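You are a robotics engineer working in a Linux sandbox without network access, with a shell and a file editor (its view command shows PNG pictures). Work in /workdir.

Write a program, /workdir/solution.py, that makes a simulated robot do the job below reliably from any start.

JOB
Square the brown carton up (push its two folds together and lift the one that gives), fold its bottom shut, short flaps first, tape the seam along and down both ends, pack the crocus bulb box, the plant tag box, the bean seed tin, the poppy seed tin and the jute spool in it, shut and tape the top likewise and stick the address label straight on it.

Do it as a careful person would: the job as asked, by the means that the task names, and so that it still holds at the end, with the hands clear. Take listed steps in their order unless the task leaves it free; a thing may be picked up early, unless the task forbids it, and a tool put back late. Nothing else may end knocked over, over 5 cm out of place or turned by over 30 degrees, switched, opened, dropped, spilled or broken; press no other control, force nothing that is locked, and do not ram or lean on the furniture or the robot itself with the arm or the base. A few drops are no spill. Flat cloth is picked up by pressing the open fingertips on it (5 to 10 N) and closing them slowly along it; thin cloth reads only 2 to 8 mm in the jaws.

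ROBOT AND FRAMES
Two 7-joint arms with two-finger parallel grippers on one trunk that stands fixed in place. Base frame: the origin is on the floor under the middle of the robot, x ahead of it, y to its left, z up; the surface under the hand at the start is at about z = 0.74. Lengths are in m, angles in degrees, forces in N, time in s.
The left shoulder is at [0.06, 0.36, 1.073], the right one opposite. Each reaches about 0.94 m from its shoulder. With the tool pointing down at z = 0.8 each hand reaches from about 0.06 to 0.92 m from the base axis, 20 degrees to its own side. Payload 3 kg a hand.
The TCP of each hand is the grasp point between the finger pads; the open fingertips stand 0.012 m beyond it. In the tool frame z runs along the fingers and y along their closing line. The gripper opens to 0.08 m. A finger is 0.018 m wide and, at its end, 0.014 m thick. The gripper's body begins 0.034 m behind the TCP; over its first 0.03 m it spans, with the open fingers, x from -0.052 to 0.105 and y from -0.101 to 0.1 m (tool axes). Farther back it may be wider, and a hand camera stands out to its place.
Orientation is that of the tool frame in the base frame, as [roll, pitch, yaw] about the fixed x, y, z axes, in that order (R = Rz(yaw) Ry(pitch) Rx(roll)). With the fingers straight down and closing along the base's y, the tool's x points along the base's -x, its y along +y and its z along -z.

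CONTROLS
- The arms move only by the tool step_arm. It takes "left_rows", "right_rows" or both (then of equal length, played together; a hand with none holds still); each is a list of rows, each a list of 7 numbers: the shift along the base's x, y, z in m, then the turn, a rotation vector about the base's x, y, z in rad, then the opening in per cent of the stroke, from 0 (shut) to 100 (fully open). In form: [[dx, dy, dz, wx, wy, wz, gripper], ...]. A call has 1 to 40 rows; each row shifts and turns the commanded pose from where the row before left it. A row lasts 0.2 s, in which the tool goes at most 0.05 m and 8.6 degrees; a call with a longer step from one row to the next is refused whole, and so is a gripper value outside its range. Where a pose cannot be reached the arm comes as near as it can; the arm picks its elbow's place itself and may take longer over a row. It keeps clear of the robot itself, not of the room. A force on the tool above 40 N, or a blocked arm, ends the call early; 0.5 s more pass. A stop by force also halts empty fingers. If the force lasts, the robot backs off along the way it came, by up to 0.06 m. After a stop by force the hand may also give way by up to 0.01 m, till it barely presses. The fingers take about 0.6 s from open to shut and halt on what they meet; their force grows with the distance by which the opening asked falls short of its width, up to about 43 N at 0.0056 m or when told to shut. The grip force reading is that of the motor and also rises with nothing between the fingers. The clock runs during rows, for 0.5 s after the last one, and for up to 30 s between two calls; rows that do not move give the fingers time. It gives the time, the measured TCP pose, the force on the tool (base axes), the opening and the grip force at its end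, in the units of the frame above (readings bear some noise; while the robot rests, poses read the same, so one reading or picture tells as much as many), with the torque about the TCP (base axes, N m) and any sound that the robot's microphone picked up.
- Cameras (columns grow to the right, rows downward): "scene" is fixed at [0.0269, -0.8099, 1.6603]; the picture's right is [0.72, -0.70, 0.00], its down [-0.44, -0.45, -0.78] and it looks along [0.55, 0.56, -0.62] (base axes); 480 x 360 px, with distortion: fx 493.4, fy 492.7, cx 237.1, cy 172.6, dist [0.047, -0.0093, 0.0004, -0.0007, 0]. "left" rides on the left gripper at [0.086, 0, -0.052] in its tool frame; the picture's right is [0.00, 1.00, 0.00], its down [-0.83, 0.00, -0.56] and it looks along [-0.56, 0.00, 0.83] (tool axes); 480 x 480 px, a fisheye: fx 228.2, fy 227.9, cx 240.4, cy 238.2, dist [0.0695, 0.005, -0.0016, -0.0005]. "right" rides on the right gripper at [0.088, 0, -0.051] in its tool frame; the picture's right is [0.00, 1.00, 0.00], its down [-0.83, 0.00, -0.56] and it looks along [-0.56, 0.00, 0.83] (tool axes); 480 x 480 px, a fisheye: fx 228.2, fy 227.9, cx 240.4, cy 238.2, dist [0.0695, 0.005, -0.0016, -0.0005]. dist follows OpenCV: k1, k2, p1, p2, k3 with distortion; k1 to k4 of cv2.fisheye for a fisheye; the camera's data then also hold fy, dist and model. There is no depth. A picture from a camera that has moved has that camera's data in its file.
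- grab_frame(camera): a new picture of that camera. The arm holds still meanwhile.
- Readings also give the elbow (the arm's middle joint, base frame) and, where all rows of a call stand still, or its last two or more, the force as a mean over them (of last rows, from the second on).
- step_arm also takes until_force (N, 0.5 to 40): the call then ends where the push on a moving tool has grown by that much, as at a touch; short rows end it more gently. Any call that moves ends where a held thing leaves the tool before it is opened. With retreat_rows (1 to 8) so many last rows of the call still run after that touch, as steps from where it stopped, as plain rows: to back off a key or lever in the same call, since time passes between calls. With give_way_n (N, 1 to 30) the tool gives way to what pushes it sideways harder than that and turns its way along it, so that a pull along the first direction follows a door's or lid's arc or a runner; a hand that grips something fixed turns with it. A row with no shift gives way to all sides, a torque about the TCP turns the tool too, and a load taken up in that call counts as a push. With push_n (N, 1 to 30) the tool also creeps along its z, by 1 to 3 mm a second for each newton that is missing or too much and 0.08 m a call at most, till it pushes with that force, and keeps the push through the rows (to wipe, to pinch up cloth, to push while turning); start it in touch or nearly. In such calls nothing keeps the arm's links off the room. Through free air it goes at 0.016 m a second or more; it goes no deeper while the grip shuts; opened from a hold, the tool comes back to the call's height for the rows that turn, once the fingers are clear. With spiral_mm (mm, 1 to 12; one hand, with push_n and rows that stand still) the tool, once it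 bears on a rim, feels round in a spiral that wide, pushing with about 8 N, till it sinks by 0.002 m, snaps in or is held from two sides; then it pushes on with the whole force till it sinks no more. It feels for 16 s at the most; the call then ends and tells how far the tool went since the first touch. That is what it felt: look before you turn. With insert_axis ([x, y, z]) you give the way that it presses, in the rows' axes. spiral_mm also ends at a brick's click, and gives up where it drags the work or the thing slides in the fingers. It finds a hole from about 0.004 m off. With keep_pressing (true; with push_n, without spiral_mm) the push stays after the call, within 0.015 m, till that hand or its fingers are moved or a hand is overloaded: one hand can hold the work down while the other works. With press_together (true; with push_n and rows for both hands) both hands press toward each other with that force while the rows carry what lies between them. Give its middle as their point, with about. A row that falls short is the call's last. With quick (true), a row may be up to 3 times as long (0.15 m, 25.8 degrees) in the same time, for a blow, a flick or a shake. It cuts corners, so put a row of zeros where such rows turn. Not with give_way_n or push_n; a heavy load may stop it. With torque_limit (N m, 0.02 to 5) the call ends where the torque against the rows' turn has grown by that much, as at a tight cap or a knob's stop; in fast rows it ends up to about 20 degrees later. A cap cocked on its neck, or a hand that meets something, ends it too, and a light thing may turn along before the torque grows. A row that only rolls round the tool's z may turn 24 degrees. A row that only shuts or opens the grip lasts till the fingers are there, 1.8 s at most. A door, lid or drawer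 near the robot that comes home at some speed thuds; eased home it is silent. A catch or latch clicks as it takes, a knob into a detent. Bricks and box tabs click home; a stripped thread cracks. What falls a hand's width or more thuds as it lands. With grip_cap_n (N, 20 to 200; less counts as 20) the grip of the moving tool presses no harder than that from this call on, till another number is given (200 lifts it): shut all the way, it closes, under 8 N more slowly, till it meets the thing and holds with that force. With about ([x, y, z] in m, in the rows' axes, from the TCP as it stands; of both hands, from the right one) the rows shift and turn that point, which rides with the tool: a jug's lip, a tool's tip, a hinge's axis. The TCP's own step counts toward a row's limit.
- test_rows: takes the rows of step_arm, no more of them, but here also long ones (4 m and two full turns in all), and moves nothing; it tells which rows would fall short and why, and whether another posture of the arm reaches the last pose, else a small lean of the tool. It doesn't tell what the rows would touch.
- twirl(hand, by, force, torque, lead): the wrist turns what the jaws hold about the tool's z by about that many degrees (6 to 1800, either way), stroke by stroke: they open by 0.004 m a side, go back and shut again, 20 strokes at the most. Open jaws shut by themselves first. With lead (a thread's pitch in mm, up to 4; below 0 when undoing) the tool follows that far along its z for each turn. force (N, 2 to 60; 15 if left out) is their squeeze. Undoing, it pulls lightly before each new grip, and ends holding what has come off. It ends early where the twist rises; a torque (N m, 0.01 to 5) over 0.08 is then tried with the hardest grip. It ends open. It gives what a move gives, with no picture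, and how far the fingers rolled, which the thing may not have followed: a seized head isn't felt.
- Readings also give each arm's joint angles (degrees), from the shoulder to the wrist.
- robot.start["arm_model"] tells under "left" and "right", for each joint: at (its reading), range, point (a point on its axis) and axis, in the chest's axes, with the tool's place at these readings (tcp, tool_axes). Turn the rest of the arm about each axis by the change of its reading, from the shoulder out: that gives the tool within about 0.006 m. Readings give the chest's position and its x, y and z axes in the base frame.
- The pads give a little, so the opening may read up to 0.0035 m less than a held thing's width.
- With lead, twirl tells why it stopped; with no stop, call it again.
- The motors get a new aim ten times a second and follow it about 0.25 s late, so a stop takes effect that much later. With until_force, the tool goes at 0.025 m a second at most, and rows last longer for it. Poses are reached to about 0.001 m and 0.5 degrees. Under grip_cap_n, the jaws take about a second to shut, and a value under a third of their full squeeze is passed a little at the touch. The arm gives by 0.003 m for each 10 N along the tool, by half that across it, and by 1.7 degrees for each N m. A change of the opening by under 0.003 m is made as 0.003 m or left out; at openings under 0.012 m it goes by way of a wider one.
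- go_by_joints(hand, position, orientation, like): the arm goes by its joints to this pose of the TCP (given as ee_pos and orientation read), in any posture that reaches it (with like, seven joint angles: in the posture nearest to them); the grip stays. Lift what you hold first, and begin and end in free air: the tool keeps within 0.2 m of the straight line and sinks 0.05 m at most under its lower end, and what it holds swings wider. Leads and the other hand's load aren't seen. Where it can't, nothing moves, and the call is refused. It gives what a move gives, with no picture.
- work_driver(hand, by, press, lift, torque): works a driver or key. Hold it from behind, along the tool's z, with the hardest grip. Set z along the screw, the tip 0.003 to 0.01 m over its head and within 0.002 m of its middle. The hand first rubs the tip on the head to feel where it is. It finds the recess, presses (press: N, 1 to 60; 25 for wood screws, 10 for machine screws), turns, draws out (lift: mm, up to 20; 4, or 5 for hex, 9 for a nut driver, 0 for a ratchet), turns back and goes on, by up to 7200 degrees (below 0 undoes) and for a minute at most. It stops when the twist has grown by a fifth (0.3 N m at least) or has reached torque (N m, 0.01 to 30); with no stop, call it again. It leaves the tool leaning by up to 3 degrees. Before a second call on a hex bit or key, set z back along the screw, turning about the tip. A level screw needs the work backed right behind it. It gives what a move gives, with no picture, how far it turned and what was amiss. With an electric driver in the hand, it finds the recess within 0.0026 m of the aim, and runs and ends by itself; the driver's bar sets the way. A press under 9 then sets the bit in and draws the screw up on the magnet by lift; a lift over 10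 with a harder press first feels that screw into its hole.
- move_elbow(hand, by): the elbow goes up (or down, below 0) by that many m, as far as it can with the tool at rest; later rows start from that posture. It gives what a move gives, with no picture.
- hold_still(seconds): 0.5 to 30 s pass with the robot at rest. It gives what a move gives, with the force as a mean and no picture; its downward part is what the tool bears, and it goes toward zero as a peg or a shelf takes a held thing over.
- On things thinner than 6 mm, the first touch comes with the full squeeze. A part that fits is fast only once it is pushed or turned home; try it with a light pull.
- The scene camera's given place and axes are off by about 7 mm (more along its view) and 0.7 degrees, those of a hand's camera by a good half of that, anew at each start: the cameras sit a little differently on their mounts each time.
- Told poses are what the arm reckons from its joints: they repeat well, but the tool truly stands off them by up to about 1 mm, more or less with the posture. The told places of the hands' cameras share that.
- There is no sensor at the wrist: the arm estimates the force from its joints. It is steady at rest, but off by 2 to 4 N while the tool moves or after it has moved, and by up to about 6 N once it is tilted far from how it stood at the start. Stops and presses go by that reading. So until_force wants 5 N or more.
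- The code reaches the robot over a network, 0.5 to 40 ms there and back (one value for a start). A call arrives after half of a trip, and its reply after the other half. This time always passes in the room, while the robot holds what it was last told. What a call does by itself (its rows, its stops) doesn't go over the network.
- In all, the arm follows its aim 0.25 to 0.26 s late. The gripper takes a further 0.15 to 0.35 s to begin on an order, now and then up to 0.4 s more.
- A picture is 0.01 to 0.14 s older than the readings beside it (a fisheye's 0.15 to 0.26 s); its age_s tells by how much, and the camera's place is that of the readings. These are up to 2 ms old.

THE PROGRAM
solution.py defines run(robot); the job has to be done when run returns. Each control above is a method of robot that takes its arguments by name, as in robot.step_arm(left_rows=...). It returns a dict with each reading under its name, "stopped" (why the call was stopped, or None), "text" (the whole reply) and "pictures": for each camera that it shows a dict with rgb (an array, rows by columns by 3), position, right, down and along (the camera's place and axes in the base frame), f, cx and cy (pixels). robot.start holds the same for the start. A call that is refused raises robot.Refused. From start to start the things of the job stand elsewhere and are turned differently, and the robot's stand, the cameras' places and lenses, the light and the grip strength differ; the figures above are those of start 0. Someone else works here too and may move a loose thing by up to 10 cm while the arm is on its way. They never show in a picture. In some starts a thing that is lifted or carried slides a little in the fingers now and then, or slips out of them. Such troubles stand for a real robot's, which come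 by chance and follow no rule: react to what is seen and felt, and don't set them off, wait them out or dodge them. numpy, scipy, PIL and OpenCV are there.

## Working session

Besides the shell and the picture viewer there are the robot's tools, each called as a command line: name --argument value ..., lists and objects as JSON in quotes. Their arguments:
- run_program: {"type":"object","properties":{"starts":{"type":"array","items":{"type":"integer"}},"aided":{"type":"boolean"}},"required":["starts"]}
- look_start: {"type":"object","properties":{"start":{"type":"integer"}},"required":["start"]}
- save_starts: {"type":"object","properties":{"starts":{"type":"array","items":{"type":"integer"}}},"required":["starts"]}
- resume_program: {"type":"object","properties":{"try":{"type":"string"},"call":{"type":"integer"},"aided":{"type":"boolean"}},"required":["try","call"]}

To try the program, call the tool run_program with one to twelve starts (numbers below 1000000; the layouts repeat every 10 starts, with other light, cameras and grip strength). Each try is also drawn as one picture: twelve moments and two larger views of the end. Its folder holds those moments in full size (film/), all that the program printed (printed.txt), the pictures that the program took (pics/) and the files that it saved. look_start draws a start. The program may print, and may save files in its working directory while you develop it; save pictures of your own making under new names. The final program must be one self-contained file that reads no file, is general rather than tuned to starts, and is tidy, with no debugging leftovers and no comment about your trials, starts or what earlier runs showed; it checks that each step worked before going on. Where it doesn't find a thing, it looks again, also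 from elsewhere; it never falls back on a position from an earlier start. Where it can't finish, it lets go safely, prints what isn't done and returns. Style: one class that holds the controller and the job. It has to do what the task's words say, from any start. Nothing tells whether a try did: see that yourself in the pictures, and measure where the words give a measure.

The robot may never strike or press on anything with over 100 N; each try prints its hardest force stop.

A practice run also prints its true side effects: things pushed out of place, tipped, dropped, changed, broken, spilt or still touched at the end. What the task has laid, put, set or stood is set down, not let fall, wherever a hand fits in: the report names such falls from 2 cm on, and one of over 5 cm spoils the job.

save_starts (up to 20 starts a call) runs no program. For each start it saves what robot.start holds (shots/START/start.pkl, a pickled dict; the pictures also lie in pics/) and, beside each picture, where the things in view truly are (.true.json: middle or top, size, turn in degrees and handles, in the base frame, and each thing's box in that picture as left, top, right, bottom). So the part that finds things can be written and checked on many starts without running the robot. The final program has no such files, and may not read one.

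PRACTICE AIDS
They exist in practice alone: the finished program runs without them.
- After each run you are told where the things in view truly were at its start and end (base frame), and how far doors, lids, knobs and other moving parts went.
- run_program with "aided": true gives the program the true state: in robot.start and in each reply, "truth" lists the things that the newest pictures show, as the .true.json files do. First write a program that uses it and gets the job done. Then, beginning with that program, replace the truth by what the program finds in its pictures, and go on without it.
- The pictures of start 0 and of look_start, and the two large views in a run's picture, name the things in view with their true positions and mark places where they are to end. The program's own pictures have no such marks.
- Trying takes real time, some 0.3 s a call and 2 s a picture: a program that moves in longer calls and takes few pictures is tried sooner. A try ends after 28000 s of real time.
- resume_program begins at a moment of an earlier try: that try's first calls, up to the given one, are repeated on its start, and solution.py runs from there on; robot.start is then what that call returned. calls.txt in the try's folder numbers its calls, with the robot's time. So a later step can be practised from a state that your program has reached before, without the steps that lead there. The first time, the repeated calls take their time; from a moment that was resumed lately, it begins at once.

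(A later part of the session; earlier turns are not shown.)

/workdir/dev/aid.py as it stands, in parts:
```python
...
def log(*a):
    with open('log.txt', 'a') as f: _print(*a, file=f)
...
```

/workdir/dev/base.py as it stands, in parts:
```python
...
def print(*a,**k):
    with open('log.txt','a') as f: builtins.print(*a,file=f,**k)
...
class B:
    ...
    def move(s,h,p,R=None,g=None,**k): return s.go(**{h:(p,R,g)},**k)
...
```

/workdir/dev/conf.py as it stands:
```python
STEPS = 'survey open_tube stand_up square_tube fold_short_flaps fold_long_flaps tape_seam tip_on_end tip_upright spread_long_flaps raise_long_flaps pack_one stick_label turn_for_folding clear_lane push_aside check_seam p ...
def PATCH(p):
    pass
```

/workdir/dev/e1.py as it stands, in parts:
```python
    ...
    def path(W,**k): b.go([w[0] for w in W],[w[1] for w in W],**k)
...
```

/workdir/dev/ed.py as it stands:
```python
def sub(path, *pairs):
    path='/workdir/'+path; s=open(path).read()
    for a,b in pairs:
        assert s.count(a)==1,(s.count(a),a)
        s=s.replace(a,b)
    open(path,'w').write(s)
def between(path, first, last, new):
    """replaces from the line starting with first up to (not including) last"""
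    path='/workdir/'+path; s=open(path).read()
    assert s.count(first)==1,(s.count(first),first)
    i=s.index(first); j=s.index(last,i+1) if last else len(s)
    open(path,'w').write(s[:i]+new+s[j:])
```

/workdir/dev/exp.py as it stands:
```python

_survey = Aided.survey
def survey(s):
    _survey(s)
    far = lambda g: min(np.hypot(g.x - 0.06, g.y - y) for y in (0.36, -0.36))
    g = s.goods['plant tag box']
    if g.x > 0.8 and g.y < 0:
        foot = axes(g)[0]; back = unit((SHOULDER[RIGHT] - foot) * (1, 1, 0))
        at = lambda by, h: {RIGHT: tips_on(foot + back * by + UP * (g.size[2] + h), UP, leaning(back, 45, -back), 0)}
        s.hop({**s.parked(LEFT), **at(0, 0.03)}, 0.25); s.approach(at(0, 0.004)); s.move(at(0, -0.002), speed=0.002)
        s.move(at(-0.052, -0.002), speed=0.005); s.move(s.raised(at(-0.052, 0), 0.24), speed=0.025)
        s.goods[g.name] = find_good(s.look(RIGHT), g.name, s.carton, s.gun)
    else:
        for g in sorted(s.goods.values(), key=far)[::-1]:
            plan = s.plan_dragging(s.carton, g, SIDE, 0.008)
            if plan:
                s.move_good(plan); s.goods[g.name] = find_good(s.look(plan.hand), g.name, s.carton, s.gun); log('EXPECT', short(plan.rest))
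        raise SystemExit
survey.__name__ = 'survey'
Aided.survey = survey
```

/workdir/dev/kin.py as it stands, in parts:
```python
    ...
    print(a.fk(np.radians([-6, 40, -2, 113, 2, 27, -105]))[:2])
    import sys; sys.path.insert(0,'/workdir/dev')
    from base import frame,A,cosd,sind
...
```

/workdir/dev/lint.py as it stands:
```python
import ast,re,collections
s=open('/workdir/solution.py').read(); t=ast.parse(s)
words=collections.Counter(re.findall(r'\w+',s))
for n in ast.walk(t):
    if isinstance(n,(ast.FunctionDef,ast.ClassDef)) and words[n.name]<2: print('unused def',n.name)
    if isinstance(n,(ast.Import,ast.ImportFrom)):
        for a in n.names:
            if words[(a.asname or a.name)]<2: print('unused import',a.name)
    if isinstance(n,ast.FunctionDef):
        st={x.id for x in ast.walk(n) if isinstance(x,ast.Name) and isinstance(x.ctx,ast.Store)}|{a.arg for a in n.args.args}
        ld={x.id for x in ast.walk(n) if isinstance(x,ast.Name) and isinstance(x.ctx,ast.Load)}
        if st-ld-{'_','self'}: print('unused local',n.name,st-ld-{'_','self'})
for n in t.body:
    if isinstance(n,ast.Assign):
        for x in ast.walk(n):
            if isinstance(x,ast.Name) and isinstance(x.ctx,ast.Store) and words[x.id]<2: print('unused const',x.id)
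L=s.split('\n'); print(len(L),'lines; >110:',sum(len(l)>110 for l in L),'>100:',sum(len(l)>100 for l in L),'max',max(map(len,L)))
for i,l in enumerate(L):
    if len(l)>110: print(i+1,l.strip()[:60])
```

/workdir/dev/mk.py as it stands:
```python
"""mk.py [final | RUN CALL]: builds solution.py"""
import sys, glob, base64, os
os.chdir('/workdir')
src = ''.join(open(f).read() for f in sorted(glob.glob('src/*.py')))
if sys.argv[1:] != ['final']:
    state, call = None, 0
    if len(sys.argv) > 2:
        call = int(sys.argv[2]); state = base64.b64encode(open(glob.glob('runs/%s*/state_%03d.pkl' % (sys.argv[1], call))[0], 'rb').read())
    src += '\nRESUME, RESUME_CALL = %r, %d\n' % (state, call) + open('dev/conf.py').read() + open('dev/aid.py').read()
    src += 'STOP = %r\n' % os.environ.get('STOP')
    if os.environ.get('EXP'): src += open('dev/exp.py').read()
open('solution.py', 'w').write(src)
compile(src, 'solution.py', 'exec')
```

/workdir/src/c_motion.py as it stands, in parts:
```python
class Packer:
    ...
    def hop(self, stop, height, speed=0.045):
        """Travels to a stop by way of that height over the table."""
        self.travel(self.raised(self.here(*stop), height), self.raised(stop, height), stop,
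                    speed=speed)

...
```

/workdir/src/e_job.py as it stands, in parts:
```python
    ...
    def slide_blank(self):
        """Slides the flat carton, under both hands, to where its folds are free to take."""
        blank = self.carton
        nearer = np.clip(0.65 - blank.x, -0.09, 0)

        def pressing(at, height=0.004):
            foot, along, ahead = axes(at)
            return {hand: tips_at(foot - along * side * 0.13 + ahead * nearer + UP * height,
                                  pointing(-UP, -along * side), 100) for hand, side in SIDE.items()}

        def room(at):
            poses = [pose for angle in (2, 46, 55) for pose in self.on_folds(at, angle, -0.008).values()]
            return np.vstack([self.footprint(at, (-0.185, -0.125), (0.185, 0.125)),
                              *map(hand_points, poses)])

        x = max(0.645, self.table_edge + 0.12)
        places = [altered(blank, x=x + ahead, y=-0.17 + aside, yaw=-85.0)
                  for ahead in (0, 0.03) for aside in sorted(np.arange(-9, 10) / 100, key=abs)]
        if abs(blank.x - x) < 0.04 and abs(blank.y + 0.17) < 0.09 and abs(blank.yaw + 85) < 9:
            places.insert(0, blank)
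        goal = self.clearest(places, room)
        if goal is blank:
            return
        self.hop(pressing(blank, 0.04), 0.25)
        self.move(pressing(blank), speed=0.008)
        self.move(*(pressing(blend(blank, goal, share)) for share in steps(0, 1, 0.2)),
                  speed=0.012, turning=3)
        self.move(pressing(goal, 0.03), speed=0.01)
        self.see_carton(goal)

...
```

```bash
cd /workdir; grep -B12 -A4 "^MISHAP" runs/107_start73/log.txt | cut -c1-260; for s in 68 69 59 73; do grep -A9 "STEP fold_short" runs/107_start$s/log.txt | grep ^SEE | cut -c1-120; done
```

```text
SEE 13 fitted jute s m0.93 d1 0s
  14 move_good:1743 t24 r [892,-126,815] F[1,-3,3] w68.0/0 j[18,73,0,47,-40,38,-111] 
  15 approach:860 t26 r [892,-127,775] F[1,-2,2] w68.0/0 j[18,80,0,40,-39,38,-111] 
  16 take:865 t28 r [892,-127,775] F[1,-2,2] w43.5/19 j[18,80,0,40,-39,38,-111] 
  17 put_down:930 t29 r [892,-127,805] F[0,-1,2] w43.5/18 j[18,74,0,46,-40,38,-111] 
  18 put_down:931 t35 r [665,-588,815] F[0,0,1] w43.5/19 j[-5,40,-22,122,-33,-20,-139] 
  19 put_down:932 t38 r [666,-587,775] F[0,0,4] w43.5/18 j[-4,47,-24,119,-30,-23,-139] 
  20 put_down:933 t39 r [666,-588,775] F[1,0,2] w55.5/0 j[-4,47,-24,119,-30,-23,-139] 
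  21 put_down:935 t41 r [665,-587,980] F[3,0,1] w55.5/0 j[-34,15,9,127,-35,2,-147] 
STEP open_tube call 21
  22 slide_blank:1086 t47 l [701,-13,792] F[0,0,-2] w80.0/0 j[16,58,20,74,-21,52,-72] | r [601,-252,792] F[-1,0,2] w79.5/0 j[-6,30,16,125,-18,27,-44] 
  23 slide_blank:1087 t48 l [701,-12,764] F[-1,2,-3] w80.0/0 j[16,61,19,73,-22,50,-72] | r [601,-252,764] F[1,0,2] w79.6/0 j[-4,34,14,124,-20,24,-42] !! ['stopped in row 5 (right hand): the force on the tool passed its limit at 40 N (the readings are from afte
MISHAP a move ended early (stopped in row 5 (right hand): the force on the tool passed its limit  [('open_tube', 1115), ('slide_blank', 1087)]
PRINT open tube: a move ended early (stopped in row 5 (right hand): the force on the tool passed its limit at 40 N (the readings are from after the stop); the commanded pose is now the measured one)
STEP recover call 23
  25 withdraw:944 t49 r [601,-252,764] F[1,-1,2] w79.5/0 j[-4,34,14,124,-20,24,-42] 
  26 withdraw:945 t50 r [601,-252,804] F[0,-1,0] w79.5/0 j[-6,28,16,126,-17,28,-44] 
SEE 400 carton (0.665,-0.128,-41) upT sh92 f[-67, 88, -60, 88] m0.77 err 0,0,0,-0,-1,0,6,3 0s
SEE 301 carton (0.643,-0.138,-40) upT sh91 f[-66, 88, -59, 88] m0.74 err 3,1,-0,-0,-0,-1,7,3 0s
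SEE 308 carton (0.643,-0.137,-41) upT sh93 f[-66, 88, -58, 88] m0.80 err 2,3,-0,0,-0,1,8,3 0s
SEE 318 carton (0.643,-0.137,-39) upT sh89 f[-65, 88, -59, 88] m0.74 err 1,1,-0,-0,1,-1,6,3 0s
```

```bash
cd /workdir; python3 - <<'E'
import sys; sys.path.insert(0,'/workdir/dev')
from ed import *
sub('src/e_job.py',('''        self.hop(pressing(blank, 0.04), 0.25)
        self.move(pressing(blank), speed=0.008)
''','''        self.hop(pressing(blank, 0.03), 0.25)
        self.move(pressing(blank), speed=0.003)
'''))
E
cat > solution.py <<'E'
def run(robot):
    s=robot.start
    for h in ('left','right'): print(h,s[h+'_ee_pos'],s[h+'_orientation'],s[h+'_contact_force'],s[h+'_joint angles'],s[h+'_elbow'])
    print([l[:500] for l in s['text'].split('\n') if not l.startswith(('time','left_','right_','chest'))])
E
```

```text
(no output)
```

resume_program --try "105_start69" --call 299

```text
start 69: the program ran to its end; ended at 650 s after 0 calls; force stops 0; side effects: none; picture: runs/108_start69/film.png
truly, at the start (base frame, m): brown carton middle [0.728, 0.07, 0.742], turned -106.0 degrees; crocus bulb box middle [0.93, 0.217, 0.76], turned 172.0 degrees; brown carton inside top [0.685, 0.082, 0.818], turned -106.0 degrees; plant tag box middle [0.613, 0.383, 0.752], turned 63.0 degrees; bean seed tin middle [0.562, 0.209, 0.756], turned 5.0 degrees; poppy seed tin middle [0.842, 0.354, 0.754], turned -168.0 degrees; jute spool middle [0.721, 0.302, 0.76], turned -94.0 degrees; address label middle [0.903, -0.228, 0.815], turned -92.0 degrees; brown carton right bottom flap middle [0.597, -0.085, 0.744], turned to -0.0 degrees (shut 90.0, open 0.0); brown carton back bottom flap middle [0.603, -0.05, 0.751], turned to 0.0 degrees (shut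 90.0, open 0.0); brown carton left bottom flap middle [0.656, 0.127, 0.748], turned to 0.0 degrees (shut 90.0, open 0.0); brown carton back wall middle [0.688, -0.074, 0.751], turned to 178.0 degrees (shut 90.0, open 0.0); brown carton front bottom flap middle [0.643, 0.094, 0.742], turned to 0.0 degrees (shut 90.0, open 0.0); brown carton back top flap middle [0.774, -0.098, 0.751], turned to 0.0 degrees (shut 90.0, open 0.0); brown carton left wall middle [0.738, 0.104, 0.748], turned to 2.0 degrees (shut 90.0, open 0.0)
truly, at the end (base frame, m): brown carton middle [0.594, -0.198, 0.792], turned 140.0 degrees; crocus bulb box middle [0.662, -0.115, 0.764], turned 51.0 degrees; brown carton inside top [0.643, -0.139, 0.748], turned 140.0 degrees; plant tag box middle [0.661, -0.118, 0.796], turned 51.0 degrees; bean seed tin middle [0.598, -0.103, 0.763], turned 147.0 degrees; poppy seed tin middle [0.691, -0.179, 0.761], turned 152.0 degrees; jute spool middle [0.614, -0.175, 0.764], turned 137.0 degrees; address label middle [0.903, -0.228, 0.815], turned -92.0 degrees; brown carton right top flap middle [0.585, -0.091, 0.842], turned to 85.3 degrees (shut 90.0, open 0.0); brown carton left top flap middle [0.699, -0.186, 0.84], turned to 88.6 degrees (shut 90.0, open 0.0); brown carton left wall middle [0.728, -0.21, 0.792], turned to 89.2 degrees (shut 90.0, open 0.0); brown carton right wall middle [0.556, -0.067, 0.792], turned to 89.2 degrees (shut 90.0, open 0.0); brown carton right bottom flap middle [0.586, -0.091, 0.746], turned to 89.9 degrees (shut 90.0, open 0.0); brown carton left bottom flap middle [0.699, -0.186, 0.746], turned to 89.9 degrees (shut 90.0, open 0.0); brown carton back wall middle [0.69, -0.079, 0.792], turned to 90.8 degrees (shut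 90.0, open 0.0); brown carton back top flap middle [0.712, -0.052, 0.859], turned to -65.5 degrees (shut 90.0, open 0.0)
truly, parts that move: brown carton right bottom flap turns from 90 (shut) to 0 (open) degrees: -0 at the start, -0.1 to 146 on the way, 89.9 at the end; brown carton back bottom flap turns from 90 (shut) to 0 (open) degrees: 0 at the start, -61.9 to 90.4 on the way, 90.2 at the end; brown carton left bottom flap turns from 90 (shut) to 0 (open) degrees: 0 at the start, 0 to 152.4 on the way, 89.9 at the end; brown carton back wall turns from 90 (shut) to 0 (open) degrees: 178 at the start, 46.1 to 178 on the way, 90.8 at the end; brown carton front bottom flap turns from 90 (shut) to 0 (open) degrees: 0 at the start, -61.2 to 90.5 on the way, 90.2 at the end; brown carton back top flap turns from 90 (shut) to 0 (open) degrees: 0 at the start, -73.3 to 10.7 on the way, -65.5 at the end; brown carton left wall turns from 90 (shut) to 0 (open) degrees: 2 at the start, 2 to 133.9 on the way, 89.2 at the end; brown carton left top flap turns from 90 (shut) to 0 (open) degrees: 0 at the start, 0 to 146.1 on the way, 88.6 at the end
left [0.5947, -0.0961, 0.8623] [-180.0, 12.2, 141.1] [0.7, 1.9, -1.0] [95.2, 71.9, -72.5, 95.6, 80.4, 61.7, -36.8] [0.1109, 0.0459, 1.1481]
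right [0.6928, -0.1789, 0.8624] [-179.9, 12.3, -38.8] [-1.6, 0.1, -2.0] [-20.8, 46.7, 41.9, 94.1, -23.0, 58.0, -114.3] [0.3338, -0.4051, 1.245]
["left joints allow a turn about the tool's z of: [170.0, -150.0]", "right joints allow a turn about the tool's z of: [250.0, -110.0]"]
```

```bash
cd /workdir; python3 - <<'E'
import glob,re,numpy as np
J={'l':[],'r':[]}
for f in glob.glob('runs/090*/log.txt')+glob.glob('runs/10[347]*/log.txt'):
    L=open(f).read().split('\n')
    for i,l in enumerate(L):
        if ' see_carton:' in l and L[i+1].startswith('SEE'):
            for h,j in re.findall(r'([lr]) \[[^\]]*\] F\S+ w\S+ j\[([^\]]*)\]',l): J[h].append(([int(x) for x in j.split(',')],f[5:-8],l.split()[0]))
for h in J:
    a=np.array([x[0] for x in J[h]]); print(h,len(a)); print(np.percentile(a[:,[0,2,4]],(0,1,5,50,95,99,100),axis=0).T.round())
    print([(x[1],x[2],x[0][2]) for x in J[h] if x[0][2]<-22][:20])
E
grep -c . runs/107_start69/log.txt; grep -A16 "STEP turn_for" runs/107_start69/log.txt | cut -c1-120
```

```text
l 764
[[ -8.  -2.   4.  17.  28.  35.  47.]
 [-17.  -6.   5.  22.  40.  49.  60.]
 [-40. -27. -21. -11.  -2.   3.   9.]]
[]
r 764
[[-57. -46. -32.  -6.   9.  22.  34.]
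 [-22. -13.   0.  17.  48.  59.  70.]
 [-27. -23. -13.  -3.   0.   2.   6.]]
[]
462
STEP turn_for_folding call 281
  282 shift_carton:1542 t607 l [549,-57,952] F[1,2,0] w36.5/0 j[20,26,23,104,-12,54,-59] | r [729,-226,952] F[1,-1,-1] w
  283 approach:860 t610 l [549,-57,902] F[2,1,0] w27.5/0 j[20,30,22,105,-14,49,-58] | r [730,-226,902] F[-1,-1,0] w28.1/
  284 take:865 t611 l [549,-57,903] F[1,2,0] w3.5/32 j[20,30,22,105,-14,49,-58] | r [730,-226,902] F[0,-1,1] w3.5/32 j[2
  285 shift_carton:1545 t614 l [588,-28,903] F[1,1,0] w3.5/32 j[15,33,25,101,-17,51,-82] | r [692,-252,902] F[1,-2,-2] w
  286 shift_carton:1547 t615 l [588,-28,903] F[1,0,-1] w28.4/0 j[14,33,25,101,-17,51,-82] | r [692,-252,902] F[1,-2,-1] 
  287 shift_carton:1548 t616 l [588,-28,953] F[1,2,-1] w28.4/0 j[13,28,26,100,-15,56,-84] | r [692,-253,952] F[1,-1,-1] 
  288 see_carton:1005 t618 l [588,-28,956] F[1,0,0] w28.4/0 j[13,28,26,100,-15,57,-84] | r [692,-253,955] F[-2,-1,-2] w2
  289 see_carton:1008 t620 l [640,-20,1045] F[2,2,1] w79.9/0 j[17,28,20,84,-10,69,-51] | r [640,-261,1046] F[0,1,-2] w79
SEE 291 carton (0.642,-0.140,-40) upT sh91 f[-60, 3, -62, 2] m0.82 err 1,-1,-0,0,6,2,3,0 0s
STEP fold_short_flaps call 291
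  292 fold_short_flaps:1235 t622 l [534,-52,1005] F[1,0,-1] w0.0/25 j[26,18,16,106,-6,57,6] | r [749,-229,1004] F[-1,0,-
  293 fold_short_flaps:1236 t623 l [533,-52,910] F[2,1,0] w0.0/25 j[27,25,15,110,-9,46,8] | r [749,-229,910] F[0,1,-1] w
  294 fold_short_flaps:1237 t628 l [587,-94,840] F[6,-1,3] w0.0/25 j[30,41,12,97,-13,38,10] | r [696,-185,838] F[-3,1,5]
  295 fold_short_flaps:1238 t630 l [577,-86,829] F[5,-1,4] w0.0/25 j[30,40,12,99,-13,37,10] | r [706,-193,827] F[-4,3,2]
  296 fold_short_flaps:1239 t646  
  297 fold_short_flaps:1240 t647 l [592,-100,862] F[0,2,-1] w0.0/25 j[30,38,11,101,-14,31,11] | r [691,-182,862] F[0,-1,
```

```bash
cd /workdir; python3 dev/mk.py final; python3 dev/lint.py | tail -1; cp solution.py keep/final_109.py; rm -rf keep/src_109; cp -r src keep/src_109; grep -c -E "open\(|pickle|truth" solution.py
```

```text
1928 lines; >110: 0 >100: 43 max 105
0
```

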